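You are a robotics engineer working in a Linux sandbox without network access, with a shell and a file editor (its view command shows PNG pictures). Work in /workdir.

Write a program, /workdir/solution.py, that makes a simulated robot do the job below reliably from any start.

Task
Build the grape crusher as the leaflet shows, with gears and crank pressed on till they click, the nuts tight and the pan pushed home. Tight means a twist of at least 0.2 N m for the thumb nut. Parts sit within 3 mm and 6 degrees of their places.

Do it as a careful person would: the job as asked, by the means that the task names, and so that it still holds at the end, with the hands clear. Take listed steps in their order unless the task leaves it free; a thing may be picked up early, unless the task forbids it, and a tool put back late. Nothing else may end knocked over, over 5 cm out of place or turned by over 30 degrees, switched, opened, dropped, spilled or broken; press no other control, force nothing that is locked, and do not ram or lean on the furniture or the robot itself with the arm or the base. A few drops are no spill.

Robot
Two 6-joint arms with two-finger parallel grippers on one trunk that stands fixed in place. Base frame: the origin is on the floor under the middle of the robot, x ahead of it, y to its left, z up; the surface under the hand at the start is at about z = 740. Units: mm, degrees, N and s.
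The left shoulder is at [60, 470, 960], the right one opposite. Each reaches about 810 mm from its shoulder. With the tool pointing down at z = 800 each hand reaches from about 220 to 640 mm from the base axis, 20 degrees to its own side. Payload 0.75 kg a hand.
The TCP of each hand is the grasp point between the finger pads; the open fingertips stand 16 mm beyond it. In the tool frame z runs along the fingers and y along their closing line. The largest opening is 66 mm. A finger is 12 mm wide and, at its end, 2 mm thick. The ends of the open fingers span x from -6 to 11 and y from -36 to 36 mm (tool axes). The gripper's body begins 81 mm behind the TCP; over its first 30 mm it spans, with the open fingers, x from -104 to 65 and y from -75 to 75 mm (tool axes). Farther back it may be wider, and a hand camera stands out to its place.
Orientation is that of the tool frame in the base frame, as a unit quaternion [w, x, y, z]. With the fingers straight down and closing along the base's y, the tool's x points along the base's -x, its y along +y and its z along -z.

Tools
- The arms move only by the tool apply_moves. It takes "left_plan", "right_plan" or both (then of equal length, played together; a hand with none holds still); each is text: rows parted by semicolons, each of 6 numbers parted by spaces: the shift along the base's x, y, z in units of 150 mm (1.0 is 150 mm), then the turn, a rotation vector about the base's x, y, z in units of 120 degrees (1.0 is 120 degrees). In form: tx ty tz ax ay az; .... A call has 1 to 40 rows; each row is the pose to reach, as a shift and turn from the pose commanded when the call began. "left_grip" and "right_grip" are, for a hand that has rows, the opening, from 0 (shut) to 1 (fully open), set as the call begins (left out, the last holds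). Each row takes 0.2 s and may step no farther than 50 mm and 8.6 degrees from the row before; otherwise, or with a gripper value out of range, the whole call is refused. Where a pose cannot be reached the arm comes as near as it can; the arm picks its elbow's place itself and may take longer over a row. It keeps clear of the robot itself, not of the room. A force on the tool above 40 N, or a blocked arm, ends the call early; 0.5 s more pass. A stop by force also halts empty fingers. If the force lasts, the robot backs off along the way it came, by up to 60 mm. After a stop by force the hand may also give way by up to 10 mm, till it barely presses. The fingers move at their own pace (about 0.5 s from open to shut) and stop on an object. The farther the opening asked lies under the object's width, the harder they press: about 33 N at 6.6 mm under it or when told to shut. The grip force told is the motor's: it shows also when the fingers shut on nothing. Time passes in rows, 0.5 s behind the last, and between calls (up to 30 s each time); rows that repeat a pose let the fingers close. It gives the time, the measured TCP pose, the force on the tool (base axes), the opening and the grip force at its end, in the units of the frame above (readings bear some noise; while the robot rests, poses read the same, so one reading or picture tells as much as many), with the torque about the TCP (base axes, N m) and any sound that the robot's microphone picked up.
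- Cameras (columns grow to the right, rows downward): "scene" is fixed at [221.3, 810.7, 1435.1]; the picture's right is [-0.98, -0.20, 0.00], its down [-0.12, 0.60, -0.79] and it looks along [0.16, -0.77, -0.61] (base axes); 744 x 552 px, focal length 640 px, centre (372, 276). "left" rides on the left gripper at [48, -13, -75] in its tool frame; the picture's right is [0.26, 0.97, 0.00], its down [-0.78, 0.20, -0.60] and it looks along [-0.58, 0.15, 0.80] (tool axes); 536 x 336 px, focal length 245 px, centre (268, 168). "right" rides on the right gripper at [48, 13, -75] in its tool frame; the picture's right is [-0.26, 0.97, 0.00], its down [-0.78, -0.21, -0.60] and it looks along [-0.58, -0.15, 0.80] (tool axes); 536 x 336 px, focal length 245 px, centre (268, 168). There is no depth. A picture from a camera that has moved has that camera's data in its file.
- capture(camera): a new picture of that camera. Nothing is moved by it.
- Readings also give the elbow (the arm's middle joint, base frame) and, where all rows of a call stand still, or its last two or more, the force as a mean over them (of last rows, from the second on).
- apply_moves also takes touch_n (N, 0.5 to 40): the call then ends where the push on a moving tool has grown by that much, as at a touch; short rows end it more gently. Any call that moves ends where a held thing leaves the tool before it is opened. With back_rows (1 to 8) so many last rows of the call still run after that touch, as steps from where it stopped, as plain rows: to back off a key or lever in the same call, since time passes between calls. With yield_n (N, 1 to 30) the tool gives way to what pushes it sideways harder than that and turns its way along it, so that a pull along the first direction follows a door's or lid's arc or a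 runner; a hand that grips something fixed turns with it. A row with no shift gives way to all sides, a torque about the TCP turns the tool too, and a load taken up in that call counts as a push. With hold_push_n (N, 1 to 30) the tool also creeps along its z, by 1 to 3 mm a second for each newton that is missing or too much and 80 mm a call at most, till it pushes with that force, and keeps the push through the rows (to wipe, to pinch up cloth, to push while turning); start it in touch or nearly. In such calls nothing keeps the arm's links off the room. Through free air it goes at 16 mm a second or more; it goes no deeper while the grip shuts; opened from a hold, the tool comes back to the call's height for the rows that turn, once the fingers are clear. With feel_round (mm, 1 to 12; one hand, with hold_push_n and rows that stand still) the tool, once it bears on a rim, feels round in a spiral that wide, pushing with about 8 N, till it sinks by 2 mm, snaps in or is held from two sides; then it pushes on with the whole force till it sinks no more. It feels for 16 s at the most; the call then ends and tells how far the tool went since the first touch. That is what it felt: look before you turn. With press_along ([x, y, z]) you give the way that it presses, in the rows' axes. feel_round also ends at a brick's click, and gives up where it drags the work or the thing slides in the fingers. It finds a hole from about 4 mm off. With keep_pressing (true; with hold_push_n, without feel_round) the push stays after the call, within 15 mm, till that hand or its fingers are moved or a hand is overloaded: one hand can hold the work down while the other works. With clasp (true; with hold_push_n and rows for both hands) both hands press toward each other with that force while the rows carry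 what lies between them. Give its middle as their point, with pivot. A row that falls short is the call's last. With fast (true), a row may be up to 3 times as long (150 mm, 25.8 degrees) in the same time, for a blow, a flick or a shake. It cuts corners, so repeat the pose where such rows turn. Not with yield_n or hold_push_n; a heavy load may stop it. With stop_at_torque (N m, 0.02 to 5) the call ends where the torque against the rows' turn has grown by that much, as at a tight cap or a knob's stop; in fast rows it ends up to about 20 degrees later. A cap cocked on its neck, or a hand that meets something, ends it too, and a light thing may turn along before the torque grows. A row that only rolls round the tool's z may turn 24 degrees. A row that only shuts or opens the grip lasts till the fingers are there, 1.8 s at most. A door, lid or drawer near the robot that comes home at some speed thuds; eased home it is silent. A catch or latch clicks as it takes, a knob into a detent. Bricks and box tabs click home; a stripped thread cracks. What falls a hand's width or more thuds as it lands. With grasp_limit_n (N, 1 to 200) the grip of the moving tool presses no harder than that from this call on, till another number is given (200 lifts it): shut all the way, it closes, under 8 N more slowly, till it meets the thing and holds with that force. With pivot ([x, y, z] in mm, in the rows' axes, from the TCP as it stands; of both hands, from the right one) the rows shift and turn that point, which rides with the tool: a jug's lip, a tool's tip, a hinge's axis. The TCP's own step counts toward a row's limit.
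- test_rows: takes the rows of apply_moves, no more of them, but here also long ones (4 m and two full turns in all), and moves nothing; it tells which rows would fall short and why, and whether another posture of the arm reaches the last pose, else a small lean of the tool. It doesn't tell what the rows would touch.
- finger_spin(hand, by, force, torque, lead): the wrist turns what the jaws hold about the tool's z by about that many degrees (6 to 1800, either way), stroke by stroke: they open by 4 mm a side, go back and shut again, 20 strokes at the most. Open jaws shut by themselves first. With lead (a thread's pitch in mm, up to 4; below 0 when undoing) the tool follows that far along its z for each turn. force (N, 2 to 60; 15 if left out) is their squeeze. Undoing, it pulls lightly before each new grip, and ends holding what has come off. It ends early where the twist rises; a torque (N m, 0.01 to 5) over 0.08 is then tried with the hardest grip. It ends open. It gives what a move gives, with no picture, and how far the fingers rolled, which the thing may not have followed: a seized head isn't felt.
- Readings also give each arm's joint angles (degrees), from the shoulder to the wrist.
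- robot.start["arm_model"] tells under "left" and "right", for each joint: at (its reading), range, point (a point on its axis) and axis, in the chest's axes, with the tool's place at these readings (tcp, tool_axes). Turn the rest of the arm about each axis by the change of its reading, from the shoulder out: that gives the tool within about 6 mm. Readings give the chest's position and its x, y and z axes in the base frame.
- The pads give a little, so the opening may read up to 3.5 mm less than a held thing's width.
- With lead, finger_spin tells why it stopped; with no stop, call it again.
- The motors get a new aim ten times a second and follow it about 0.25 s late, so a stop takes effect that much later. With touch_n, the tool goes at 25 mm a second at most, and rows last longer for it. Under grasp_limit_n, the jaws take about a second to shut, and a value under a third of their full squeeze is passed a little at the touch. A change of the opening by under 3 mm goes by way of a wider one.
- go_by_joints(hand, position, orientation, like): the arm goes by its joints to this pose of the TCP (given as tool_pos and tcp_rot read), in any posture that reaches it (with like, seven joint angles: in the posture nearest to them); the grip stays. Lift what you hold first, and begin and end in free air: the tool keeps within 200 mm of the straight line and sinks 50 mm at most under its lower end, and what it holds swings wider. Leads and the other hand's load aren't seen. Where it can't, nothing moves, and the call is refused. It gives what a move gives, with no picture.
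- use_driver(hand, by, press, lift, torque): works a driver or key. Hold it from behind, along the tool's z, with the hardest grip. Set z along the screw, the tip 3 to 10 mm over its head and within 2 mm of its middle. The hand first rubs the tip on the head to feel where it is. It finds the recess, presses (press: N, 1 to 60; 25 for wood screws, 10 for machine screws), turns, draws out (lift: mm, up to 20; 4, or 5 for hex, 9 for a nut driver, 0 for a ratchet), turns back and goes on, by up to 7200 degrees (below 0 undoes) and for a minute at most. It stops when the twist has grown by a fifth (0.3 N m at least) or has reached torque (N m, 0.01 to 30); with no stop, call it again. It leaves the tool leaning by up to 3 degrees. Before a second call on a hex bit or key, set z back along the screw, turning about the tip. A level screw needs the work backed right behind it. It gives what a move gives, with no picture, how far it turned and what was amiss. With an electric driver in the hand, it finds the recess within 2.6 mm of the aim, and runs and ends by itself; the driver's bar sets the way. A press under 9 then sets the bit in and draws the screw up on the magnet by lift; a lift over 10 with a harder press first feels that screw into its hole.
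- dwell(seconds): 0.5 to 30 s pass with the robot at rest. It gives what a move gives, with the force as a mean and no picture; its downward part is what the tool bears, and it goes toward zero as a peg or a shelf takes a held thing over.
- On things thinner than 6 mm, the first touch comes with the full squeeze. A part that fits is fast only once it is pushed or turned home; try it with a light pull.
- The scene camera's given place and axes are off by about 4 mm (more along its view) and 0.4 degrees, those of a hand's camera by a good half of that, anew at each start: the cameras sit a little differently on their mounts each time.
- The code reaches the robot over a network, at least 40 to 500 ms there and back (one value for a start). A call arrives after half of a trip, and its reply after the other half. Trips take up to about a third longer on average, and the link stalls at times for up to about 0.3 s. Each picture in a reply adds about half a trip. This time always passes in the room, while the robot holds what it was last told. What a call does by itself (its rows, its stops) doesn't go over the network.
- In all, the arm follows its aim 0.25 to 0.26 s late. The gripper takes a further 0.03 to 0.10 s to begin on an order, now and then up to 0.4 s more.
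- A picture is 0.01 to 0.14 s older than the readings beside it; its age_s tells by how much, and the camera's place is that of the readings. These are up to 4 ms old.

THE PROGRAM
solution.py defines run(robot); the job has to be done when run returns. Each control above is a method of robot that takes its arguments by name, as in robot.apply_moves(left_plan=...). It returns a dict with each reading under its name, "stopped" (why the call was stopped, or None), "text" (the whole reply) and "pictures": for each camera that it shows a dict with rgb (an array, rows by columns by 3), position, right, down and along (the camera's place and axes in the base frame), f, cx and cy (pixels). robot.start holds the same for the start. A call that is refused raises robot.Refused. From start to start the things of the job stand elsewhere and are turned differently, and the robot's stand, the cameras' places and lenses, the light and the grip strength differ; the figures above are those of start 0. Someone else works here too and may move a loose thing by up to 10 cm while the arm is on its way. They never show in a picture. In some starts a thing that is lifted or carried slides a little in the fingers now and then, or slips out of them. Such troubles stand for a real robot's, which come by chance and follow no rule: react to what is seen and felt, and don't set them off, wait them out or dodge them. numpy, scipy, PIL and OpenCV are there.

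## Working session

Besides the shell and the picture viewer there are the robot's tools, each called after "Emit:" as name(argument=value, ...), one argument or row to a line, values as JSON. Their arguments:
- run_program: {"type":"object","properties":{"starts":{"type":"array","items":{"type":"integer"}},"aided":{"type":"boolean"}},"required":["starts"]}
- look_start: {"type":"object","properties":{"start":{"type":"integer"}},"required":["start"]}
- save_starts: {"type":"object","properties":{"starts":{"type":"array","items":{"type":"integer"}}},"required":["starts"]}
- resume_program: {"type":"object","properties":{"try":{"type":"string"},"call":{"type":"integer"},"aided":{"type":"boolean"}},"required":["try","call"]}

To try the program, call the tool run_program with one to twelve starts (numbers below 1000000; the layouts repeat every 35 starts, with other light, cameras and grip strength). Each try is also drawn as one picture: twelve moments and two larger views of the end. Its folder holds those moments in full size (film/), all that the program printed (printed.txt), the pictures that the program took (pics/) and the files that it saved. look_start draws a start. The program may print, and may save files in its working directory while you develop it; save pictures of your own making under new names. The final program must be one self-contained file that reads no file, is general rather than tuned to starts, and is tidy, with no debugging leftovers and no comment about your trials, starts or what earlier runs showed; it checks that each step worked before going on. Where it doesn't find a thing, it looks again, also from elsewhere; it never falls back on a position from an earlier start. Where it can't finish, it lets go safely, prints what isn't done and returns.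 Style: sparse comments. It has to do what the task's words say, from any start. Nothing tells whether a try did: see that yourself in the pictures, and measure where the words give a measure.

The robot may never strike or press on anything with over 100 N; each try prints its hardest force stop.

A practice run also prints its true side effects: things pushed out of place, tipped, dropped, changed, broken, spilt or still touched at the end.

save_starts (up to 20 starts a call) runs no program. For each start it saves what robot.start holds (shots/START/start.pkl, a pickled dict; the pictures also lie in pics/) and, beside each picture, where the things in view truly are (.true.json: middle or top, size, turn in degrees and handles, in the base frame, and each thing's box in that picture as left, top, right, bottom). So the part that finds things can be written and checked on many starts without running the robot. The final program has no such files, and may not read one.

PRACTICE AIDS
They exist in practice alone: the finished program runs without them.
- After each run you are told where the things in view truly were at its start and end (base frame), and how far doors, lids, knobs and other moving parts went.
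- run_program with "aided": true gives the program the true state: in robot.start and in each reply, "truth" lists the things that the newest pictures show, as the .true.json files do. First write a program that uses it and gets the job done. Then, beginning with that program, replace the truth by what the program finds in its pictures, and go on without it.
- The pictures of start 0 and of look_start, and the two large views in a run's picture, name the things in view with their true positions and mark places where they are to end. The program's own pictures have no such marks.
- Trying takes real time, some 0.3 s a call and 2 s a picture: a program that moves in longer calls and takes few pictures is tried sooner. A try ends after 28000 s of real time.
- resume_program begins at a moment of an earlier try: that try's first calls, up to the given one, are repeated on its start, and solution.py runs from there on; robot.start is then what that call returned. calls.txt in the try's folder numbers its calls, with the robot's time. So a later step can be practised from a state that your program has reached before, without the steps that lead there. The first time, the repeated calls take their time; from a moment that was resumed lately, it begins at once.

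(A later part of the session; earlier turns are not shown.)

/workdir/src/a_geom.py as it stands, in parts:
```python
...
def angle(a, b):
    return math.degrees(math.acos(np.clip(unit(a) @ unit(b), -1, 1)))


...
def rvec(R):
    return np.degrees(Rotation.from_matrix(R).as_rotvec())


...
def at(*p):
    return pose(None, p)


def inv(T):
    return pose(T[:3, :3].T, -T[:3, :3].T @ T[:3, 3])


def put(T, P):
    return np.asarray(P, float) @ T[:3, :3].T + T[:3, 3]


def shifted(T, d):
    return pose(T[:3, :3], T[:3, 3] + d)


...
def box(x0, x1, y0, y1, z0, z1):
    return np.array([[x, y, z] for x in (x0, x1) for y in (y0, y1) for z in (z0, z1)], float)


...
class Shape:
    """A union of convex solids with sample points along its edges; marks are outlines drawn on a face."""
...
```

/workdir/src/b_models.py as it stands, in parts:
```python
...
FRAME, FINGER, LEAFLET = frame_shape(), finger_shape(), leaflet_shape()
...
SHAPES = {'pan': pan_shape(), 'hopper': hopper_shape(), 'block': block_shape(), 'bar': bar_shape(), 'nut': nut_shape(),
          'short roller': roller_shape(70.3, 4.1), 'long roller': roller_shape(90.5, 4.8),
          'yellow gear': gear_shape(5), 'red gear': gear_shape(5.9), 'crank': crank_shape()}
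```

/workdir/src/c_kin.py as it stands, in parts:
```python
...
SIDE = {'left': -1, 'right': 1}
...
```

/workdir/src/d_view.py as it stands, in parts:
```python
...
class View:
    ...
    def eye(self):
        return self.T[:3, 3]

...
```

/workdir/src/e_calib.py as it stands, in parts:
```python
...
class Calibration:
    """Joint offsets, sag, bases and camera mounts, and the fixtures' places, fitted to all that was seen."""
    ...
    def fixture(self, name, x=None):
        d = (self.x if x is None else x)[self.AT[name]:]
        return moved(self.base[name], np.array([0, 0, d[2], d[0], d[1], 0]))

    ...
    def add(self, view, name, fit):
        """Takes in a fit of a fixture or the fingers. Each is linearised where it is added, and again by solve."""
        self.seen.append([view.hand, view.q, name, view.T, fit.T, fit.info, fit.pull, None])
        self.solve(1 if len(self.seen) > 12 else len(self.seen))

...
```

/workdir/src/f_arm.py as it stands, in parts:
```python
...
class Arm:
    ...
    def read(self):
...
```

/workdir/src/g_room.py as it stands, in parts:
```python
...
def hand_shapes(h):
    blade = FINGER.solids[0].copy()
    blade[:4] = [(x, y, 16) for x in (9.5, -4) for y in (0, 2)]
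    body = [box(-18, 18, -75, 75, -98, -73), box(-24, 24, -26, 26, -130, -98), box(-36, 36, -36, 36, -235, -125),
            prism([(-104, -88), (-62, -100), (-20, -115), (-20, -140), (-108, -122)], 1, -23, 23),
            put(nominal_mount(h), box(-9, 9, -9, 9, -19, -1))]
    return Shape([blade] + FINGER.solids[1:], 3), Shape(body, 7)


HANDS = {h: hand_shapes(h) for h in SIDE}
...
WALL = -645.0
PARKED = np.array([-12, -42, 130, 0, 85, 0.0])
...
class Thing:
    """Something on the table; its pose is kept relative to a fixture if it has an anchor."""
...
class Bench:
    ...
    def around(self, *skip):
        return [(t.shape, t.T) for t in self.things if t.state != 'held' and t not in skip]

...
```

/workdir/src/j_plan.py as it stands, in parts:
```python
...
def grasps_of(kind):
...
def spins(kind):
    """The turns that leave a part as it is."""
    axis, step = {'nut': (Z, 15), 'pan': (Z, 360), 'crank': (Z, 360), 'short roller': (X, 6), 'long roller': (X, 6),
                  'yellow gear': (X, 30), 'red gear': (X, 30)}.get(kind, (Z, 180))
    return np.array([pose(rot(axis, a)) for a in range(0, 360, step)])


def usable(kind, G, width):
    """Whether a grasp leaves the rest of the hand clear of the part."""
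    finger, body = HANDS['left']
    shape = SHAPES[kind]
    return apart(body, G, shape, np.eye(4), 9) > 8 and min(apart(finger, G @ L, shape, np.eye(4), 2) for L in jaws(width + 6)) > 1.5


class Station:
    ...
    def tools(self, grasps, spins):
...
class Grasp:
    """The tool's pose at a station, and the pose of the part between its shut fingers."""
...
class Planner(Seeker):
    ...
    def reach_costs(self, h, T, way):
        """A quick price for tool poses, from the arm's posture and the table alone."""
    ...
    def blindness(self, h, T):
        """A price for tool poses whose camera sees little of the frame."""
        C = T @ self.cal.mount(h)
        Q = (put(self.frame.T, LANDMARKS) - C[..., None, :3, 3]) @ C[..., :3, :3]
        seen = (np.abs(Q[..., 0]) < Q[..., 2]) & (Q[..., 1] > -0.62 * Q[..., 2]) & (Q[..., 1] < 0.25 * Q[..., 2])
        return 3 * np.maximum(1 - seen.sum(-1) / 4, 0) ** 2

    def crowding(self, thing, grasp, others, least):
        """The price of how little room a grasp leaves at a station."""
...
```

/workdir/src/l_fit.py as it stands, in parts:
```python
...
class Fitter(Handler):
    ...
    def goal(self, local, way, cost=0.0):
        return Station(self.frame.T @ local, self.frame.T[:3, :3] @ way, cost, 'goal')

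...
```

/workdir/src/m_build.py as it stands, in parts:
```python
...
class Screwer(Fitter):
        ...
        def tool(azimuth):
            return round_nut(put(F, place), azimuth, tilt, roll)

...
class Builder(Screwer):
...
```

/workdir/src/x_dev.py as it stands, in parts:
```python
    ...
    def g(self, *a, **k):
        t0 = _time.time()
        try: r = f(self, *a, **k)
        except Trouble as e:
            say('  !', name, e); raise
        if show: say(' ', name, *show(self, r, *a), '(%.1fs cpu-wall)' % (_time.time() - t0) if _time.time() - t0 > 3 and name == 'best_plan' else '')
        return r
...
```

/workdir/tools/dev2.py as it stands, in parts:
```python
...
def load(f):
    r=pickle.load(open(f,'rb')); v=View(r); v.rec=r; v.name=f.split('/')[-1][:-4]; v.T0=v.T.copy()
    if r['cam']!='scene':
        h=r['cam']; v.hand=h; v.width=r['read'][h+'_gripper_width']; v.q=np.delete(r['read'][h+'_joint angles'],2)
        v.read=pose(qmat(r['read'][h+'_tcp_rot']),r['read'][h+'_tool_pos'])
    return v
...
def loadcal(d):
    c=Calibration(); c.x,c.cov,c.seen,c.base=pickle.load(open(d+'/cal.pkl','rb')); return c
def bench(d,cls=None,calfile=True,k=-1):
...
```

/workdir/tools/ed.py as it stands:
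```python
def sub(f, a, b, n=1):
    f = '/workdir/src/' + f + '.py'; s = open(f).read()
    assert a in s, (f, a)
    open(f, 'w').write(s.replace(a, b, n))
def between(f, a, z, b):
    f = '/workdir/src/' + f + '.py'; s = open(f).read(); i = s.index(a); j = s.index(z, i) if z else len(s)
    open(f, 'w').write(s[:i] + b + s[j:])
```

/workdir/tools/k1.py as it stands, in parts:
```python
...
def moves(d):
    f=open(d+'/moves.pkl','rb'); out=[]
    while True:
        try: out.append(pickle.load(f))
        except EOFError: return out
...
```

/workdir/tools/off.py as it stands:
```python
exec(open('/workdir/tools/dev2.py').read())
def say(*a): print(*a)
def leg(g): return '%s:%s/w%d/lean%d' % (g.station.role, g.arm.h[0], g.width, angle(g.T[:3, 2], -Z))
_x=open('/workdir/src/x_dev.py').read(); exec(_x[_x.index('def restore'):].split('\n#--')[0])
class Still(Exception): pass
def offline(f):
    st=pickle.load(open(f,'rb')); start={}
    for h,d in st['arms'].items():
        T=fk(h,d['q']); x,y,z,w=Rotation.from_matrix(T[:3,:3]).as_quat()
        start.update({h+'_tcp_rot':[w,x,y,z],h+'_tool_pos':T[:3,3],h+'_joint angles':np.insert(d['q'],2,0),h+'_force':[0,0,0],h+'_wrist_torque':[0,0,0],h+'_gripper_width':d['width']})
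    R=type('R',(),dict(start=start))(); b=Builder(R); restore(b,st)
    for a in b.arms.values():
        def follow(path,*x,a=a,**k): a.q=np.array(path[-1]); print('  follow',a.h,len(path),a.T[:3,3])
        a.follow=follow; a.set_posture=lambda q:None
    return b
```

View /tmp/o.png

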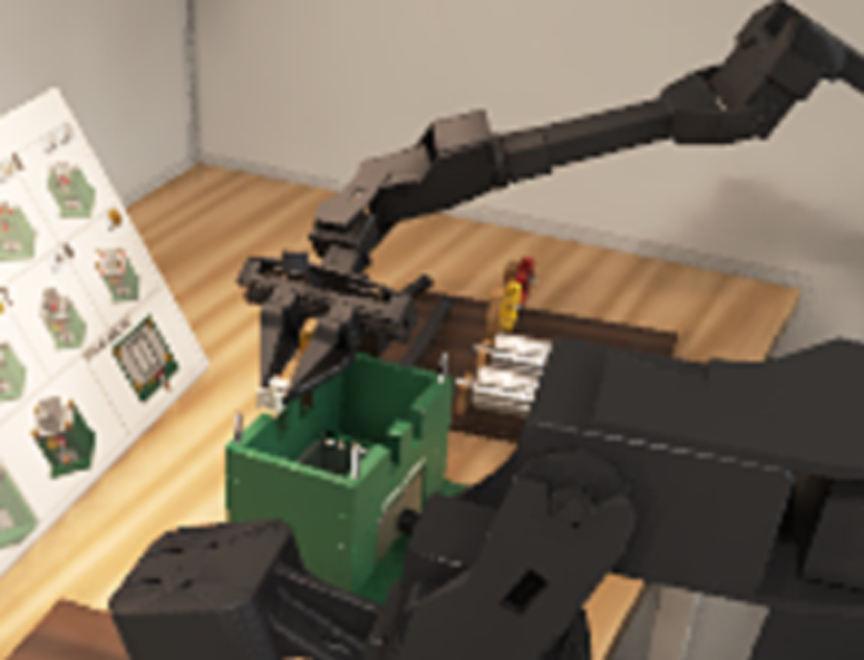

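```bash
cd /workdir; cat > /tmp/d21.py <<'E'
exec(open('/workdir/tools/off.py').read())
import matplotlib; 
E
python -c "import matplotlib" ; ls runs | tr '\n' ' ' | cut -c1-1500; ls shots | tr '\n' ' '; cat tools/dev2.py | head -30; cat src/e_calib.py
```

```text
003_start22 004_start0 005_start0 006_start0 007_start1 007_start2 007_start3 007_start4 008_start1 008_start15 008_start4 009_start0 010_start0 010_start1 011_start0 011_start1 012_start1 013_start0 014_start0 014_start2 015_start0 015_start3 016_start1 016_start6 017_start0 017_start1 017_start11 017_start12 017_start13 017_start2 017_start20 017_start28 017_start4 017_start5 017_start6 017_start7 018_start0 019_start0 019_start10 019_start3 019_start9 020_start10 020_start14 020_start16 020_start17 020_start3 020_start9 021_start10 021_start14 021_start16 021_start17 021_start3 021_start9 022_start14 022_start9 023_start14 023_start9 024_start9 025_start14 025_start3 025_start9 026_start14 027_start14 028_start9 029_start9 030_start9 031_start9 032_start9 033_start0 033_start14 033_start17 033_start9 034_start0 034_start1 034_start12 034_start13 034_start14 034_start17 034_start2 034_start28 034_start32 034_start5 034_start7 034_start9 035_start9 036_start2 036_start28 037_start35 037_start36 037_start37 037_start39 037_start40 037_start41 037_start42 037_start46 037_start47 037_start48 037_start63 037_start67 
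0 1 10 11 12 13 14 15 16 17 18 19 2 20 21 22 23 24 25 26 27 28 29 3 30 31 32 33 34 4 5 6 7 8 9 import pickle,sys,os,glob,time
sys.path.insert(0,'/workdir/tools')
for _f in sorted(glob.glob('/workdir/src/[a-n]_*.py')): exec(compile(open(_f).read(),_f,'exec'))
from PIL import Image, ImageDraw
from scipy.optimize import least_squares
np.set_printoptions(precision=2,suppress=True,linewidth=170)
def qmat(q): return Rotation.from_quat([q[1],q[2],q[3],q[0]]).as_matrix()
def load(f):
    r=pickle.load(open(f,'rb')); v=View(r); v.rec=r; v.name=f.split('/')[-1][:-4]; v.T0=v.T.copy()
    if r['cam']!='scene':
        h=r['cam']; v.hand=h; v.width=r['read'][h+'_gripper_width']; v.q=np.delete(r['read'][h+'_joint angles'],2)
        v.read=pose(qmat(r['read'][h+'_tcp_rot']),r['read'][h+'_tool_pos'])
    return v
_s=open('/workdir/tools/dev.py').read()
exec(_s[_s.index('def overlay'):_s.index('def quickmask')]); exec(_s[_s.index('def multifit'):])
def crop_at(v,items,P,half,s):
    u,w=np.rint(v.project(P)).astype(int); return overlay(v,items,s,(u-half,w-half,u+half,w+half),v.w==536)
def shapefit(build,P0,views,T,sched,fixed=(),step=2,pw=.3,doubt=None,slack=(.15,.4),others=(),verbose=True):
    "build(p)->(solids,marks); one pose, per-view slack"
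    ks=[k for k in P0 if k not in fixed]; p=dict(P0); T0=T.copy(); K=len(ks); off=np.zeros((len(views),6))
    L=np.linalg.inv(spread(5,5) if doubt is None else doubt); S=np.linalg.inv(spread(*slack))
    for sg in sched:
        so,mk=build(p); sh=Shape(so,step,mk)
        def pts(x):
            q=dict(p); q.update(zip(ks,x)); so,mk=build(q); V=np.vstack(list(so)+[m for m,_ in mk]); return V[sh.a]*(1-sh.t)+V[sh.b]*sh.t
        x0=np.array([p[k] for k in ks],float); dP=np.array([(pts(x0+.01*e)-sh.P)/.01 for e in np.eye(K)]).reshape(K,len(sh.P),3)
        N=K+6+6*len(views); H=np.zeros((N,N)); g=np.zeros(N); rs=[]
        for j,v in enumerate(views):
            U=moved(T,off[j]); s=Sight(v,sh,U,others); b=slice(K+6+6*j,K+12+6*j); H[b,b]+=S; g[b]-=S@off[j]
            if len(s.i)<5: rs.append(0); continue


# ---------------------------------------------------------------- where the hands and cameras truly are

def nominal_mount(h):
    s = SIDE[h]
    along = unit([-0.577, -0.1527 * s, 0.8024])
    right = unit(np.cross(along, Z))
    return pose(np.array([right, np.cross(along, right), along]).T, [47.75, 12.7 * s, -75.3])


class Calibration:
    """Joint offsets, sag, bases and camera mounts, and the fixtures' places, fitted to all that was seen."""

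    ARM = np.r_[1.5, 1.5, 1.5, 3, 3, 3, 0.7, 0.7, 0.7, 0.7, 0.1, 0.1, 0.1, 2.5, 2.5, 2.5, 0.2, 0.2, 0.2, 1.5, 1.5, 2.5]
    AT = {'left': 0, 'right': 22, 'frame': 44, 'roller board': 47, 'hopper board': 50}

    def __init__(self):
        self.reset()

    def reset(self):
        self.cov = np.diag(np.r_[self.ARM, self.ARM, 30, 30, 4, np.tile([2.5, 2.5, 0.8], 2)] ** 2)
        self.x = np.zeros(len(self.cov))
        self.base = {h: nominal_mount(h) for h in SIDE}
        self.seen, self.prior = [], (self.x, self.cov)

    def loosen(self, name, shift, turn):
        """Allows for a fixture having been moved since it was last seen."""
        k = self.AT[name] + np.arange(3)
        self.cov = self.cov.copy()
        self.cov[k, k] += np.square([shift, shift, turn])
        self.seen, self.prior = [], (self.x, self.cov)

    def offsets(self, h, q, x):
        a = x[self.AT[h]:]
        return a[:6] + np.r_[0, a[6:10], 0] * leverage(h, q)

    def stand(self, h, x):
        d = x[self.AT[h] + 10:self.AT[h] + 16]
        return shifted(about(shoulder(h), rmat(d[:3])), d[3:])

    def tool(self, h, q, x=None):
        x = self.x if x is None else x
        return self.stand(h, x) @ fk(h, q + self.offsets(h, q, x))

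    def roughly(self, h, T):
        return ik(h, inv(self.stand(h, self.x)) @ T) - self.x[self.AT[h]:self.AT[h] + 6]

    def joints(self, h, T):
        """The readings at which the tool truly is at T."""
        q = ik(h, inv(self.stand(h, self.x)) @ T)
        if not np.isfinite(q).all():
            raise Trouble('a pose is out of reach')
        return q - self.offsets(h, q - self.offsets(h, q, self.x), self.x)

    def mount(self, h, x=None):
        d = (self.x if x is None else x)[self.AT[h] + 16:self.AT[h] + 22]
        return self.base[h] @ pose(rmat(d[:3]), d[3:])

    def camera(self, h, q, x=None):
        return self.tool(h, q, x) @ self.mount(h, x)

    def fixture(self, name, x=None):
        d = (self.x if x is None else x)[self.AT[name]:]
        return moved(self.base[name], np.array([0, 0, d[2], d[0], d[1], 0]))

    def relative(self, camera, q, name, x):
        if name == 'fingers':
            return inv(self.mount(camera, x))
        return inv(self.camera(camera, q, x)) @ self.fixture(name, x)

    def slopes(self, camera, q, name, eye):
        """How the pose at which a camera at eye would find a thing changes with each unknown."""
        T = eye @ self.relative(camera, q, name, self.x)
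        J = np.zeros((6, len(self.x)))
        k = self.AT[camera]
        columns = list(range(k, k + 22))
        for j in columns[16:] if name == 'fingers' else columns + [self.AT[name] + i for i in range(3)]:
            x = self.x.copy()
            x[j] += 0.01
            J[:, j] = gap(eye @ self.relative(camera, q, name, x), T) / 0.01
        return T, J

    def expect(self, view, name):
        T, J = self.slopes(view.hand, view.q, name, view.T)
        return T, J @ self.cov @ J.T + spread(0.12, 0.3)

    def add(self, view, name, fit):
        """Takes in a fit of a fixture or the fingers. Each is linearised where it is added, and again by solve."""
        self.seen.append([view.hand, view.q, name, view.T, fit.T, fit.info, fit.pull, None])
        self.solve(1 if len(self.seen) > 12 else len(self.seen))

    def solve(self, latest):
        for _ in range(2):
            H = np.linalg.inv(self.prior[1])
            g = H @ self.prior[0]
            for n, item in enumerate(self.seen):
                camera, q, name, eye, found, info, pull, _ = item
                if n >= len(self.seen) - latest:
                    T, J = self.slopes(camera, q, name, eye)
                    item[-1] = J.T @ info @ J, J.T @ (pull + info @ (gap(found, T) + J @ self.x))
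                H, g = H + item[-1][0], g + item[-1][1]
            self.cov = np.linalg.inv(H)
            self.x = self.cov @ g


def locate(view, shape, T, doubt, others=(), slack=spread(0.12, 0.3)):
    """Fits a shape whose place in the picture may be off by many pixels."""
    to = put(T, shape.mid) - view.eye
    lever = np.hstack([np.cross(np.eye(3), put(T, shape.mid) - T[:3, 3]).T * math.pi / 180, np.eye(3)])
    across = view.T[:3, :2].T @ lever
    wide = math.sqrt(np.linalg.eigvalsh(across @ doubt @ across.T)[-1]) * view.f / norm(to)
    roll = math.sqrt(unit(to) @ doubt[:3, :3] @ unit(to))
    if wide < 1.6 and roll < 0.8:
        return Fit(shape, [view], T, doubt, others=others, slack=slack)
    n = int(min(wide + 2, 25))
    sight, guesses, shifts = Sight(view, shape, T, others), [], lattice(*[np.arange(-n, n + 1) * 3] * 2)
    for a in np.arange(-round(roll), round(roll) + 1) * 2.5:
        U = about(view.eye, rot(unit(to), a)) @ T
        score = sight.scores(U, shifts, 3)
        ray = view.rays(view.project(put(T, shape.mid)) + shifts[score.argmax()])
        guesses.append((score.max(), about(view.eye, onto(to, ray)) @ U))
    guesses.sort(key=lambda g: -g[0])
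    fits = [Fit(shape, [view], U, doubt, (6, 5, 4, 3, 2.4, 2, 1.4, 1, 0.8), others, prior=T, slack=slack) for _, U in guesses[:3]]
    return max(fits, key=lambda f: f.support - 0.004 * f.strain)


def fit_fingers(view, cal, width):
    """Finds the camera's mount from the outlines of the open fingers."""
    T, doubt = cal.expect(view, 'fingers')
    pair = Shape([put(L, FINGER.solids[0]) for L in jaws(width)], 2)
    x, y, z = pair.P.T
    ridge = np.abs(y) - width / 2 > 0.3 * (16 - z)
    pair.keep((z > -30) & (x > 0) & ridge | (z > -50) & (x < 0) & ~ridge | (z > 15))
    fit = Fit(pair, [view], T, doubt, (10, 8, 6, 5, 4, 3, 2, 1.4, 1, 0.8, 0.8, 0.8), slack=spread(0.15, [0.2, 0.2, 0.9], view.T[:3, :3]))
    if fit.support > 0.45:
        cal.add(view, 'fingers', fit)
    return fitTraceback (most recent call last):
  File "<string>", line 1, in <module>
    import matplotlib
ModuleNotFoundError: No module named 'matplotlib'
```

```bash
cd /workdir; cat > /tmp/d21.py <<'E'
exec(open('/workdir/tools/off.py').read())
pts=[];src=[]
D=Shape(FRAME.solids,2).dots; D=D[D[:,2]>100]
for d in sorted(glob.glob('/workdir/runs/03[3-7]_*')+glob.glob('/workdir/runs/02[0-5]_*')):
    try:
        x,cov,seen,base=pickle.load(open(d+'/cal.pkl','rb'))
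    except Exception as e: continue
    cal=Calibration(); cal.x,cal.base=x,base
    try: F=cal.fixture('frame')
    except Exception: continue
    f=open(d+'/moves.pkl','rb') if os.path.exists(d+'/moves.pkl') else None
    while f:
        try: m=pickle.load(f)
        except Exception: break
        T=cal.tool(m['h'],m['q']); Q=put(inv(T)@F,D)
        k=(Q[:,2]<-60)&(Q[:,2]>-170)&(np.abs(Q[:,0])<130)&(np.abs(Q[:,1])<90)
        if k.any(): pts.append(Q[k]); src+= [d[-11:]]*k.sum()
P=np.vstack(pts); src=np.array(src); print(len(P))
ims=[]
for lo,hi in ((0,12),(12,30),(30,80)):
    im=np.full((480,1100,3),255,np.uint8); k=(np.abs(P[:,1])>=lo)&(np.abs(P[:,1])<hi)
    def px(x,z): return (int(550+4*x),int((-z-55)*4))
    for p,s in zip(P[k],src[k]): cv2.circle(im,px(p[0],p[2]),1,(0,0,255) if s=='037_start39' else (255,0,0),-1)
    for S in HANDS['right'][1].solids:
        if np.abs(S[:,1]).max()>lo: cv2.polylines(im,[cv2.convexHull(np.array([px(p[0],p[2]) for p in S]))],True,(0,150,0))
    for x in range(-120,121,20): cv2.putText(im,str(x),px(x,-60),0,.4,(0,0,0))
    for z in range(-160,-60,20): cv2.putText(im,str(z),px(-135,z),0,.4,(0,0,0))
    ims.append(im[:380])
cv2.imwrite('/tmp/o.png',np.vstack(ims))
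E
python /tmp/d21.py
```

```text
449118
```

View /tmp/o.png

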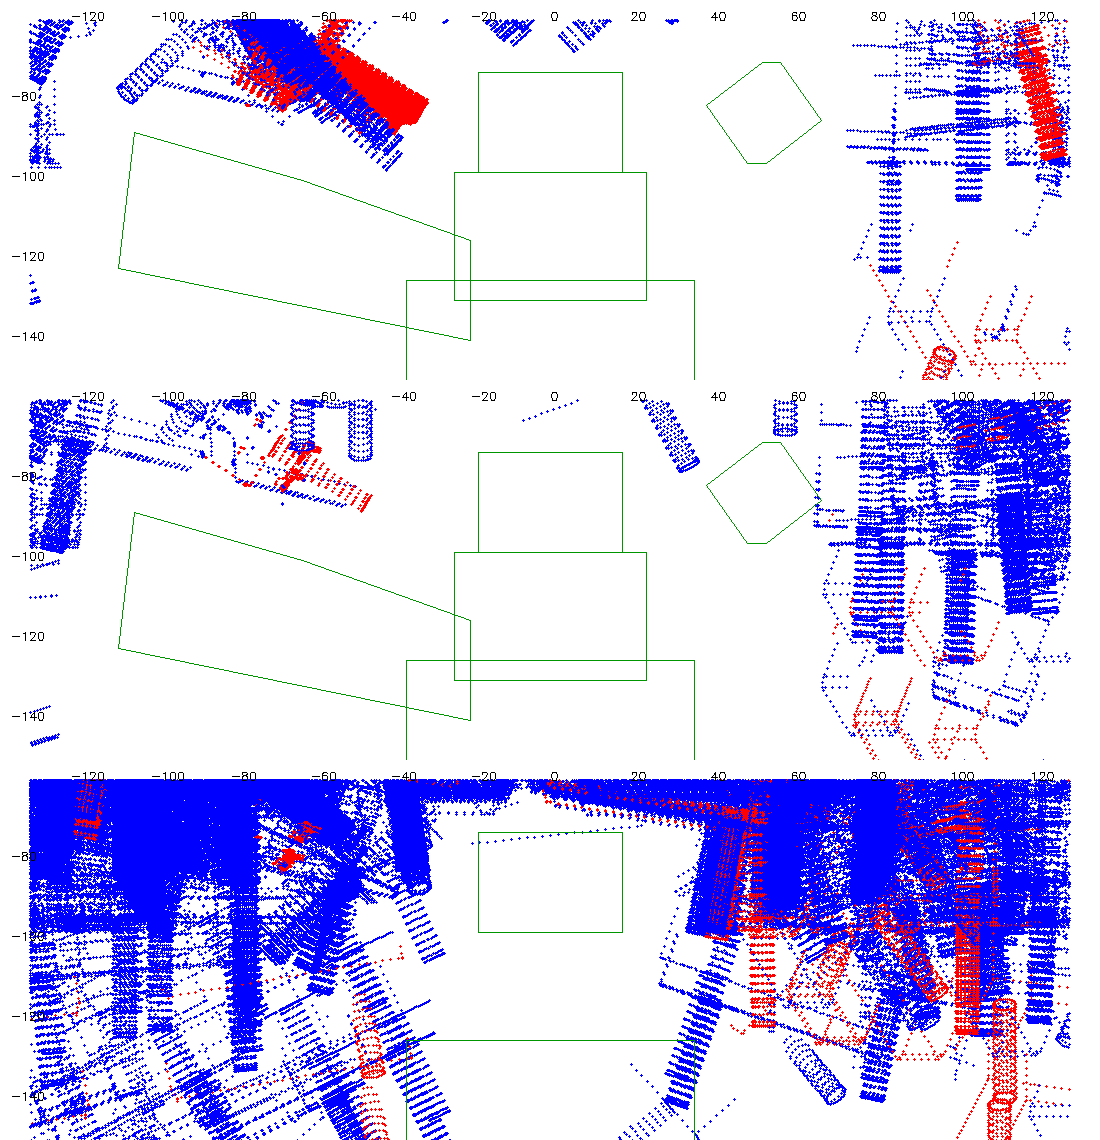

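```bash
cd /workdir; cp -r src old/src_ctx9; python - <<'E'
exec(open('/workdir/tools/ed.py').read())
sub('g_room',"box(-24, 24, -26, 26, -130, -98)","box(-36, 26, -28, 28, -130, -79)")
E
ls shots/0 shots/0/pics; python - <<'E'
import json,glob
d=json.load(open(glob.glob('/workdir/shots/4/pics/*scene.true.json')[0])); print(str(d)[:1200])
for n in range(35):
    out=None
    for f in glob.glob('/workdir/shots/%d/pics/*.true.json'%n):
        d=json.load(open(f)); 
        for t in (d if isinstance(d,list) else d.get('things',d.get('truth',[]))):
            if 'frame' in t['name']: out=t['centre'],t['yaw']
    print(n,out,end=' | ')
E
```

```text
shots/0:
pics
start.pkl

shots/0/pics:
000_left.json
000_left.png
000_left.true.json
000_right.json
000_right.png
000_right.true.json
000_scene.json
000_scene.png
000_scene.true.json
{'time_s': 0.0, 'things': [{'name': 'mash pan', 'centre': [425.0, 360.0, 773.0], 'size': [89.0, 124.0, 44.0], 'yaw': -27.0, 'tilt': 0, 'foot_top_z': [751.0, 795.0], 'box': [295, 129, 338, 174]}, {'name': 'bearing block', 'centre': [560.0, 121.0, 749.0], 'size': [28.0, 18.0, 17.0], 'yaw': 3.0, 'tilt': 90, 'foot_top_z': [740.0, 758.0], 'box': [384, 219, 397, 226]}, {'name': 'bearing block', 'centre': [332.0, 0.0, 748.0], 'size': [28.0, 18.0, 17.0], 'yaw': 7.0, 'tilt': 0, 'foot_top_z': [740.0, 757.0], 'box': [294, 281, 310, 295]}, {'name': 'bearing block', 'centre': [365.0, -77.0, 748.0], 'size': [28.0, 18.0, 17.0], 'yaw': 121.0, 'tilt': 0, 'foot_top_z': [740.0, 757.0], 'box': [316, 307, 332, 324]}, {'name': 'bearing block', 'centre': [531.0, 391.0, 759.0], 'size': [28.0, 18.0, 17.0], 'yaw': -42.0, 'tilt': 0, 'foot_top_z': [751.0, 768.0], 'box': [347, 137, 360, 150]}, {'name': 'short shaft roller', 'centre': [451.0, -275.0, 776.0], 'size': [40.0, 40.0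, 131.0], 'yaw': -82.0, 'tilt': 90, 'foot_top_z': [753.0, 799.0], 'box': [355, 373, 421, 407]}, {'name': 'long shaft roller', 'centre': [451.0, -346.0, 776.0], 'size': [40.0, 40.0, 151.0], 'yaw': -82.0, 'tilt': 90, 'foot_top_z': [753.0, 7
0 None | 1 None | 2 None | 3 None | 4 None | 5 None | 6 None | 7 None | 8 None | 9 None | 10 None | 11 None | 12 None | 13 None | 14 None | 15 None | 16 None | 17 None | 18 None | 19 None | 20 None | 21 None | 22 None | 23 None | 24 None | 25 None | 26 None | 27 None | 28 None | 29 None | 30 None | 31 None | 32 None | 33 None | 34 None | 
```

```bash
cd /workdir; python - <<'E'
import json,glob
d=json.load(open('/workdir/shots/4/pics/000_scene.true.json')); print([ (t['name'],t['centre']) for t in d['things']]); print([k for k in d])
E
grep -n "frame" runs/037_start39/printed.txt | head -3; ls /tmp/*.py tools
```

```text
[('mash pan', [425.0, 360.0, 773.0]), ('bearing block', [560.0, 121.0, 749.0]), ('bearing block', [332.0, 0.0, 748.0]), ('bearing block', [365.0, -77.0, 748.0]), ('bearing block', [531.0, 391.0, 759.0]), ('short shaft roller', [451.0, -275.0, 776.0]), ('long shaft roller', [451.0, -346.0, 776.0]), ('clamp bar', [587.0, -356.0, 760.0]), ('clamp bar', [649.0, -388.0, 760.0]), ('hopper', [680.0, 311.0, 774.0]), ('gear', [517.0, -404.0, 795.0]), ('gear', [526.0, -467.0, 795.0]), ('crank', [445.0, 170.0, 798.0]), ('thumb nut', [699.0, -312.0, 748.0]), ('thumb nut', [650.0, -249.0, 748.0]), ('thumb nut', [355.0, -154.0, 748.0])]
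['time_s', 'things']
/tmp/c1.py
/tmp/d1.py
/tmp/d10.py
/tmp/d11.py
/tmp/d12.py
/tmp/d2.py
/tmp/d20.py
/tmp/d21.py
/tmp/d3.py
/tmp/d4.py
/tmp/d5.py
/tmp/d6.py
/tmp/d7.py
/tmp/d8.py
/tmp/d9.py
/tmp/e1.py
/tmp/e2.py
/tmp/e3.py
/tmp/e4.py
/tmp/state.py

tools:
b1.py
b2.py
b3.py
b4.py
b5.py
c1.py
c10.py
c11.py
c12.py
c13.py
c14.py
c2.py
c3.py
c4.py
c5.py
c6.py
c7.py
c8.py
c9.py
crop.py
d1.py
d10.py
d11.py
d12.py
d13.py
d2.py
d3.py
d4.py
d5.py
d6.py
d7.py
d8.py
d9.py
dev.py
dev2.py
ed.py
g1.py
grid.py
k1.py
k2.py
k3.py
lg.py
lg.sh
lg2.py
lg3.py
lg4.py
lg5.py
lg6.py
lg7.py
mont.py
o1.py
off.py
p1.py
p2.py
p3.py
p4.py
p5.py
prep.py
r1.py
sm.sh
st.sh
sv.py
truth.py
zoom.py
```

```bash
cd /workdir; cat tools/p1.py | head -60; cat tools/truth.py | head -30
```

```text
exec(open('/workdir/tools/dev2.py').read())
class FA:
    def __init__(s,h): s.h=h; s.held=None; s.q=PARKED
def fake(x,y):
    b=Planner.__new__(Planner); b.cal=Calibration(); b.things=[]; b.cal.base['frame']=at(x,y,740); b.frame=b.add('frame',FRAME,np.eye(4),'frame'); b.wall=y+WALL
    b.add('leaflet',LEAFLET,at(180,0,0),'frame'); b.arms={h:FA(h) for h in SIDE}; return b
def best_at(b,kind,st):
    th=Thing(b.cal,kind,SHAPES[kind],st[0].T); out={}
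    gs=[g for g in grasps_of(kind) if usable(kind,*g[:2])]; G=np.array([g[0] for g in gs]); S=spins(kind); others=b.around()
    for h in SIDE:
        T=np.array([s.T for s in st])[:,None,None]@S[None,None]@G[None,:,None]; c=b.reach_costs(h,T,st[0].way)+np.array([g[2] for g in gs])[:,None]+np.array([s.cost for s in st])[:,None,None]; best=(np.inf,None)
        for i in np.argsort(c.ravel())[:400]:
            k=np.unravel_index(i,c.shape)
            if not c[k]<best[0]: break
            e=c[k]+b.crowding(th,Grasp(b.arms[h],T[k],gs[k[1]][1],st[k[0]]),others)
            if e<best[0]: best=(e,angle(T[k][:3,2],-Z),gs[k[1]][1],k[0])
        out[h]=best
    return ' '.join('%s%.1f/%d/w%d/%d'%(h[0].upper(),*v) for h,v in out.items() if v[1] is not None) or 'NONE'
if __name__=='__main__':
  print({k:(len(grasps_of(k)),sum(usable(k,*g[:2]) for g in grasps_of(k))) for k in SHAPES})
  for x,y in ((480,-150),(480,55),(530,-50),(535,0),(532,50),(579,-55),(576,-97)):
    b=fake(x,y); F=b.frame.T; print('==',x,y)
    def go(kind,p,way,alts):
        r=best_at(b,kind,[Station(F@pose(R,np.add(p,(0,0,dz))),way-dz*Z,c,'goal') for R,dz,c in alts]); b.add(kind,SHAPES[kind],at(*p),'frame','built'); return r
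    I=np.eye(3); b.add('pan',SHAPES['pan'],at(-6,0,31),'frame','built')
    print(' blocks',' | '.join(go('block',(a,c,95.3),34*Z,[(I,0,0),(I,23,1.5)]) for a in (50,-50) for c in (21,-21)))
    print(' rollers',' | '.join(go(k,(0,c,99.5),30*Z,[(I,d,d/5) for d in (0,3,6,9,12)]) for k,c in (('short roller',21),('long roller',-21))))
    print(' bars',' | '.join(go('bar',(a,0,114.5),34*Z,[(rot(Y,-r),r/8,r/4) for r in (0,4,8)]) for a in (50,-50)))
import json,glob
def truth(n):
    T={}
    for c in ('scene','left','right'):
        for t in json.load(open(f'/workdir/shots/{n}/pics/000_{c}.true.json'))['things']:
            T[(t['name'],tuple(t['centre']))]=t
    return list(T.values())
```

```bash
cd /workdir; cat > /tmp/d22.py <<'E'
exec(open('/workdir/tools/off.py').read())
import re
out={}
for d in sorted(glob.glob('/workdir/runs/0[1-3]*_start*')):
    n=int(d.split('start')[1])%35
    try:
        x,cov,seen,base=pickle.load(open(d+'/cal.pkl','rb')); cal=Calibration(); cal.x,cal.base=x,base; F=cal.fixture('frame'); out[n]=(F[0,3].round(),F[1,3].round(),rvec(F[:3,:3])[2].round(1))
    except Exception as e: pass
for n in range(35):
    T=json.load(open('/workdir/shots/%d/pics/000_scene.true.json'%n))['things'] if (json:=__import__('json')) else 0
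    r=[t['centre'] for t in T if 'short' in t['name']]; c=[t['centre'] for t in T if 'crank' in t['name']]
    print(n,[float(v) for v in out.get(n,())],r,c)
E
python /tmp/d22.py
```

```text
0 [483.0, -50.0, 0.2] [[434.0, -255.0, 776.0]] [[366.0, 153.0, 798.0]]
1 [536.0, -148.0, 0.4] [[468.0, -344.0, 776.0]] [[382.0, 52.0, 798.0]]
2 [478.0, -48.0, 0.1] [[404.0, -244.0, 776.0]] [[357.0, 156.0, 798.0]]
3 [536.0, -2.0, -0.0] [[449.0, -205.0, 776.0]] [[416.0, 203.0, 798.0]]
4 [536.0, -48.0, 0.3] [[451.0, -275.0, 776.0]] [[445.0, 170.0, 798.0]]
5 [526.0, -98.0, 0.2] [[455.0, -294.0, 776.0]] [[407.0, 135.0, 798.0]]
6 [529.0, -98.0, 0.3] [[455.0, -294.0, 776.0]] [[450.0, 104.0, 798.0]]
7 [520.0, -99.0, 0.4] [[454.0, -294.0, 776.0]] [[459.0, 125.0, 798.0]]
8 [] [[455.0, -194.0, 776.0]] [[434.0, 175.0, 798.0]]
9 [534.0, -0.0, -0.1] [[454.0, -194.0, 776.0]] [[413.0, 254.0, 798.0]]
10 [526.0, -52.0, -0.5] [[455.0, -244.0, 776.0]] [[413.0, 124.0, 798.0]]
11 [581.0, -49.0, 0.2] [[505.0, -244.0, 776.0]] [[508.0, 159.0, 798.0]]
12 [533.0, 3.0, -0.0] [[469.0, -211.0, 776.0]] [[434.0, 210.0, 798.0]]
13 [527.0, -55.0, -0.6] [[487.0, -243.0, 776.0]] [[426.0, 184.0, 798.0]]
14 [526.0, 6.0, 0.7] [[467.0, -220.0, 776.0]] [[410.0, 192.0, 798.0]]
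15 [] [[518.0, -282.0, 776.0]] [[460.0, 97.0, 798.0]]
16 [527.0, 52.0, 0.3] [[455.0, -144.0, 776.0]] [[439.0, 218.0, 798.0]]
17 [531.0, -3.0, -0.2] [[454.0, -194.0, 776.0]] [[416.0, 203.0, 798.0]]
18 [] [[405.0, -244.0, 776.0]] [[343.0, 168.0, 798.0]]
19 [] [[448.0, -196.0, 776.0]] [[433.0, 246.0, 798.0]]
20 [525.0, 2.0, 0.2] [[442.0, -232.0, 776.0]] [[382.0, 240.0, 798.0]]
21 [] [[451.0, -188.0, 776.0]] [[389.0, 196.0, 798.0]]
22 [] [[405.0, -144.0, 776.0]] [[401.0, 270.0, 798.0]]
23 [] [[463.0, -224.0, 776.0]] [[384.0, 171.0, 798.0]]
24 [] [[441.0, -156.0, 776.0]] [[411.0, 296.0, 798.0]]
25 [] [[458.0, -152.0, 776.0]] [[380.0, 305.0, 798.0]]
26 [] [[459.0, -137.0, 776.0]] [[398.0, 248.0, 798.0]]
27 [] [[495.0, -191.0, 776.0]] [[435.0, 227.0, 798.0]]
28 [479.0, 56.0, 0.9] [[405.0, -144.0, 776.0]] [[335.0, 268.0, 798.0]]
29 [] [[455.0, -294.0, 776.0]] [[393.0, 133.0, 798.0]]
30 [] [[410.0, -232.0, 776.0]] [[366.0, 153.0, 798.0]]
31 [] [[405.0, -244.0, 776.0]] [[366.0, 153.0, 798.0]]
32 [520.0, 6.0, 0.7] [[463.0, -193.0, 776.0]] [[416.0, 203.0, 798.0]]
33 [] [[455.0, -244.0, 776.0]] [[429.0, 145.0, 798.0]]
34 [] [[402.0, -350.0, 776.0]] [[347.0, 70.0, 798.0]]
```

```bash
cd /workdir; cat > tools/feas.py <<'E'
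exec(open('/workdir/tools/dev2.py').read())
def say(*a): pass
class FA:
    def __init__(s,h): s.h=h; s.held=None; s.q=PARKED
def fake(x,y,seed=None):
    b=Builder.__new__(Builder); b.cal=Calibration(); b.things=[]; b.cal.base['frame']=at(x,y,740); b.frame=b.add('frame',FRAME,np.eye(4),'frame'); b.wall=y+WALL
    if seed is not None: b.cal.x[:44]=np.random.default_rng(seed).normal(size=44)*np.tile(b.cal.ARM,2)*0.8
    b.add('leaflet',LEAFLET,at(198,0,0),'frame'); b.arms={h:FA(h) for h in SIDE}; return b
def best_at(b,kind,st):
    th=Thing(b.cal,kind,SHAPES[kind],st[0].T); out={}
    gs=[g for g in grasps_of(kind) if usable(kind,*g[:2])]; G=np.array([g[0] for g in gs]); S=spins(kind); others=b.around()
    for h in SIDE:
        T=np.array([s.tools(G,S) for s in st]); c=np.array([b.reach_costs(h,t,s.way)+s.cost/2+b.blindness(h,at(*s.way)@t) for t,s in zip(T,st)])+np.array([g[2] for g in gs])[:,None]/2
        for i in np.argsort(c.ravel())[:300]:
            k=np.unravel_index(i,c.shape); key=h,int(gs[k[1]][1])
            if not c[k]<out.get(key,(np.inf,))[0]: continue
            e=c[k]+b.crowding(th,Grasp(b.arms[h],T[k],gs[k[1]][1],st[k[0]],T[k]@inv(G[k[1]])),others,0.7)
            if e<out.get(key,(np.inf,))[0]: out[key]=(e,angle(T[k][:3,2],-Z),k[0],k[1])
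    return ' '.join('%s%d:%.1f/l%d/s%d'%(h[0].upper(),w,*v[:3]) for (h,w),v in sorted(out.items(),key=lambda i:i[1][0])[:2]) or 'NONE'
FRAMES=((480,-150),(480,-50),(480,55),(530,-150),(530,-100),(535,-50),(535,0),(530,50),(581,-50),(578,-100))
E
cat > /tmp/d23.py <<'E'
exec(open('/workdir/tools/feas.py').read())
for x,y in FRAMES:
  for seed in (None,1,2):
    b=fake(x,y,seed); b.add('pan',SHAPES['pan'],at(-6,0,31),'frame','built'); r=[]
    for a,c in itertools.product((50,-50),(21,-21)):
        home=at(a,c,96); r.append(best_at(b,'block',[b.goal(shifted(home,2*Z),32*Z),b.goal(at(a,c,118.8),12*Z,10)])); b.add('block',SHAPES['block'],home,'frame','built')
    print(x,y,seed,' | '.join(r))
E
time python /tmp/d23.py
```

```text
480 -150 None R18:0.6/l5/s0 R27:8.6/l29/s1 | R18:0.5/l0/s0 R27:8.6/l29/s1 | R18:0.5/l0/s0 L18:1.7/l48/s0 | R18:0.5/l0/s0 R27:8.6/l29/s1
480 -150 1 R18:0.6/l5/s0 R27:8.6/l29/s1 | R18:0.5/l0/s0 R27:8.6/l29/s1 | R18:0.5/l0/s0 L18:1.6/l48/s0 | R18:0.5/l0/s0 R27:8.6/l29/s1
480 -150 2 R18:0.6/l5/s0 R27:8.6/l29/s1 | R18:0.5/l0/s0 R27:8.7/l29/s1 | R18:0.5/l0/s0 L18:1.8/l48/s0 | R18:0.5/l0/s0 R27:8.7/l29/s1
480 -50 None R18:0.7/l36/s0 L18:1.9/l48/s0 | R18:0.7/l23/s0 R27:8.6/l29/s1 | R18:0.6/l5/s0 L18:0.7/l23/s0 | R18:0.5/l0/s0 L18:0.8/l29/s0
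480 -50 1 R18:0.7/l29/s0 L18:1.8/l48/s0 | R18:0.7/l23/s0 R27:8.6/l29/s1 | R18:0.6/l5/s0 L18:0.7/l23/s0 | R18:0.5/l0/s0 L18:0.7/l29/s0
480 -50 2 R18:0.7/l36/s0 L18:2.1/l48/s0 | R18:0.7/l23/s0 R27:8.6/l29/s1 | R18:0.6/l5/s0 L18:0.7/l23/s0 | R18:0.5/l0/s0 L18:0.8/l29/s0
480 55 None L18:0.7/l23/s0 L27:8.6/l29/s1 | L18:0.8/l36/s0 R18:2.1/l48/s0 | L18:0.5/l0/s0 R18:0.7/l36/s0 | L18:0.6/l5/s0 R18:0.7/l23/s0
480 55 1 L18:0.7/l23/s0 L27:8.6/l29/s1 | L18:0.8/l36/s0 R18:1.8/l48/s0 | L18:0.5/l0/s0 R18:0.7/l29/s0 | L18:0.6/l5/s0 R18:0.7/l23/s0
480 55 2 L18:0.7/l23/s0 L27:8.6/l29/s1 | L18:0.8/l36/s0 R18:2.0/l48/s0 | L18:0.5/l0/s0 R18:0.7/l29/s0 | L18:0.6/l5/s0 R18:0.7/l23/s0
530 -150 None R18:0.7/l29/s0 R27:8.6/l29/s1 | R18:0.7/l23/s0 R27:8.6/l29/s1 | R18:0.5/l0/s0 L18:7.4/l66/s1 | R18:0.5/l0/s0 R27:8.6/l29/s1
530 -150 1 R18:0.7/l29/s0 R27:8.6/l29/s1 | R18:0.7/l23/s0 R27:8.6/l29/s1 | R18:0.5/l0/s0 L18:7.2/l66/s1 | R18:0.5/l0/s0 R27:8.6/l29/s1
530 -150 2 R18:0.7/l29/s0 R27:8.6/l29/s1 | R18:0.7/l23/s0 R27:8.6/l29/s1 | R18:0.5/l0/s0 L18:7.6/l66/s1 | R18:0.5/l0/s0 R27:8.7/l29/s1
530 -100 None R18:1.4/l36/s0 R27:8.7/l29/s1 | R18:0.7/l36/s0 R27:8.6/l29/s1 | R18:0.6/l5/s0 L18:1.5/l42/s0 | R18:0.5/l0/s0 R27:8.6/l29/s1
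530 -100 1 R18:1.0/l36/s0 R27:8.6/l29/s1 | R18:0.7/l29/s0 R27:8.6/l29/s1 | R18:0.6/l5/s0 L18:1.4/l42/s0 | R18:0.5/l0/s0 R27:8.6/l29/s1
530 -100 2 R18:1.2/l36/s0 R27:8.6/l29/s1 | R18:0.7/l29/s0 R27:8.6/l29/s1 | R18:0.6/l5/s0 L18:1.7/l42/s0 | R18:0.5/l0/s0 R27:8.6/l29/s1
535 -50 None R18:8.3/l48/s1 R27:12.5/l36/s1 | R18:1.5/l42/s0 R27:9.0/l29/s1 | R18:0.7/l23/s0 L18:0.8/l36/s0 | R18:0.6/l5/s0 L18:3.2/l36/s0
535 -50 1 R18:7.4/l48/s1 R27:11.7/l36/s1 | R18:1.1/l42/s0 R27:8.8/l29/s1 | R18:0.7/l23/s0 L18:0.8/l36/s0 | R18:0.6/l5/s0 L18:3.0/l36/s0
535 -50 2 R18:7.9/l48/s1 R27:12.1/l36/s1 | R18:1.3/l42/s0 R27:8.9/l29/s1 | R18:0.7/l23/s0 L18:0.8/l36/s0 | R18:0.6/l5/s0 L18:3.7/l36/s0
535 0 None L18:7.1/l59/s1 | R18:7.1/l59/s1 | L18:0.7/l23/s0 R18:0.7/l29/s0 | R18:0.7/l23/s0 L18:0.8/l29/s0
535 0 1 L18:7.0/l59/s1 | R18:4.5/l48/s0 | L18:0.7/l23/s0 R18:0.7/l29/s0 | R18:0.7/l23/s0 L18:0.8/l29/s0
535 0 2 L18:7.4/l59/s1 | R18:6.9/l59/s1 | L18:0.7/l23/s0 R18:0.7/l29/s0 | R18:0.7/l23/s0 L18:0.8/l36/s0
530 50 None L18:1.2/l42/s0 L27:8.8/l29/s1 | L18:7.2/l48/s1 L27:11.4/l36/s1 | L18:0.6/l5/s0 R18:2.3/l36/s0 | L18:0.7/l17/s0 R18:0.7/l36/s0
530 50 1 L18:1.1/l42/s0 L27:8.8/l29/s1 | L18:7.1/l48/s1 L27:11.2/l36/s1 | L18:0.6/l5/s0 R18:1.7/l36/s0 | L18:0.7/l17/s0 R18:0.7/l29/s0
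530 50 2 L18:1.3/l42/s0 L27:8.9/l29/s1 | L18:7.6/l48/s1 L27:11.9/l36/s1 | L18:0.6/l5/s0 R18:2.0/l36/s0 | L18:0.7/l17/s0 R18:0.7/l29/s0
581 -50 None NONE | NONE | R18:0.7/l36/s0 L18:2.0/l48/s0 | R18:0.7/l23/s0 R27:8.6/l29/s1
581 -50 1 NONE | NONE | R18:0.7/l29/s0 L18:1.9/l48/s0 | R18:0.7/l23/s0 R27:8.6/l29/s1
581 -50 2 NONE | NONE | R18:0.7/l36/s0 L18:2.1/l48/s0 | R18:0.7/l23/s0 R27:8.6/l29/s1
578 -100 None R27:11.1/l36/s1 | R18:7.7/l59/s1 R27:9.0/l29/s1 | R18:0.7/l23/s0 L18:7.8/l66/s1 | R18:0.6/l11/s0 R27:8.6/l29/s1
578 -100 1 R27:10.4/l36/s1 | R18:4.1/l48/s0 R27:8.8/l29/s1 | R18:0.7/l23/s0 L18:7.7/l66/s1 | R18:0.6/l5/s0 R27:8.6/l29/s1
578 -100 2 R27:10.8/l36/s1 | R18:7.4/l59/s1 R27:8.9/l29/s1 | R18:0.7/l23/s0 L18:8.2/l66/s1 | R18:0.6/l5/s0 R27:8.6/l29/s1
real	0m21.962s
user	0m21.991s
sys	0m0.074s
```

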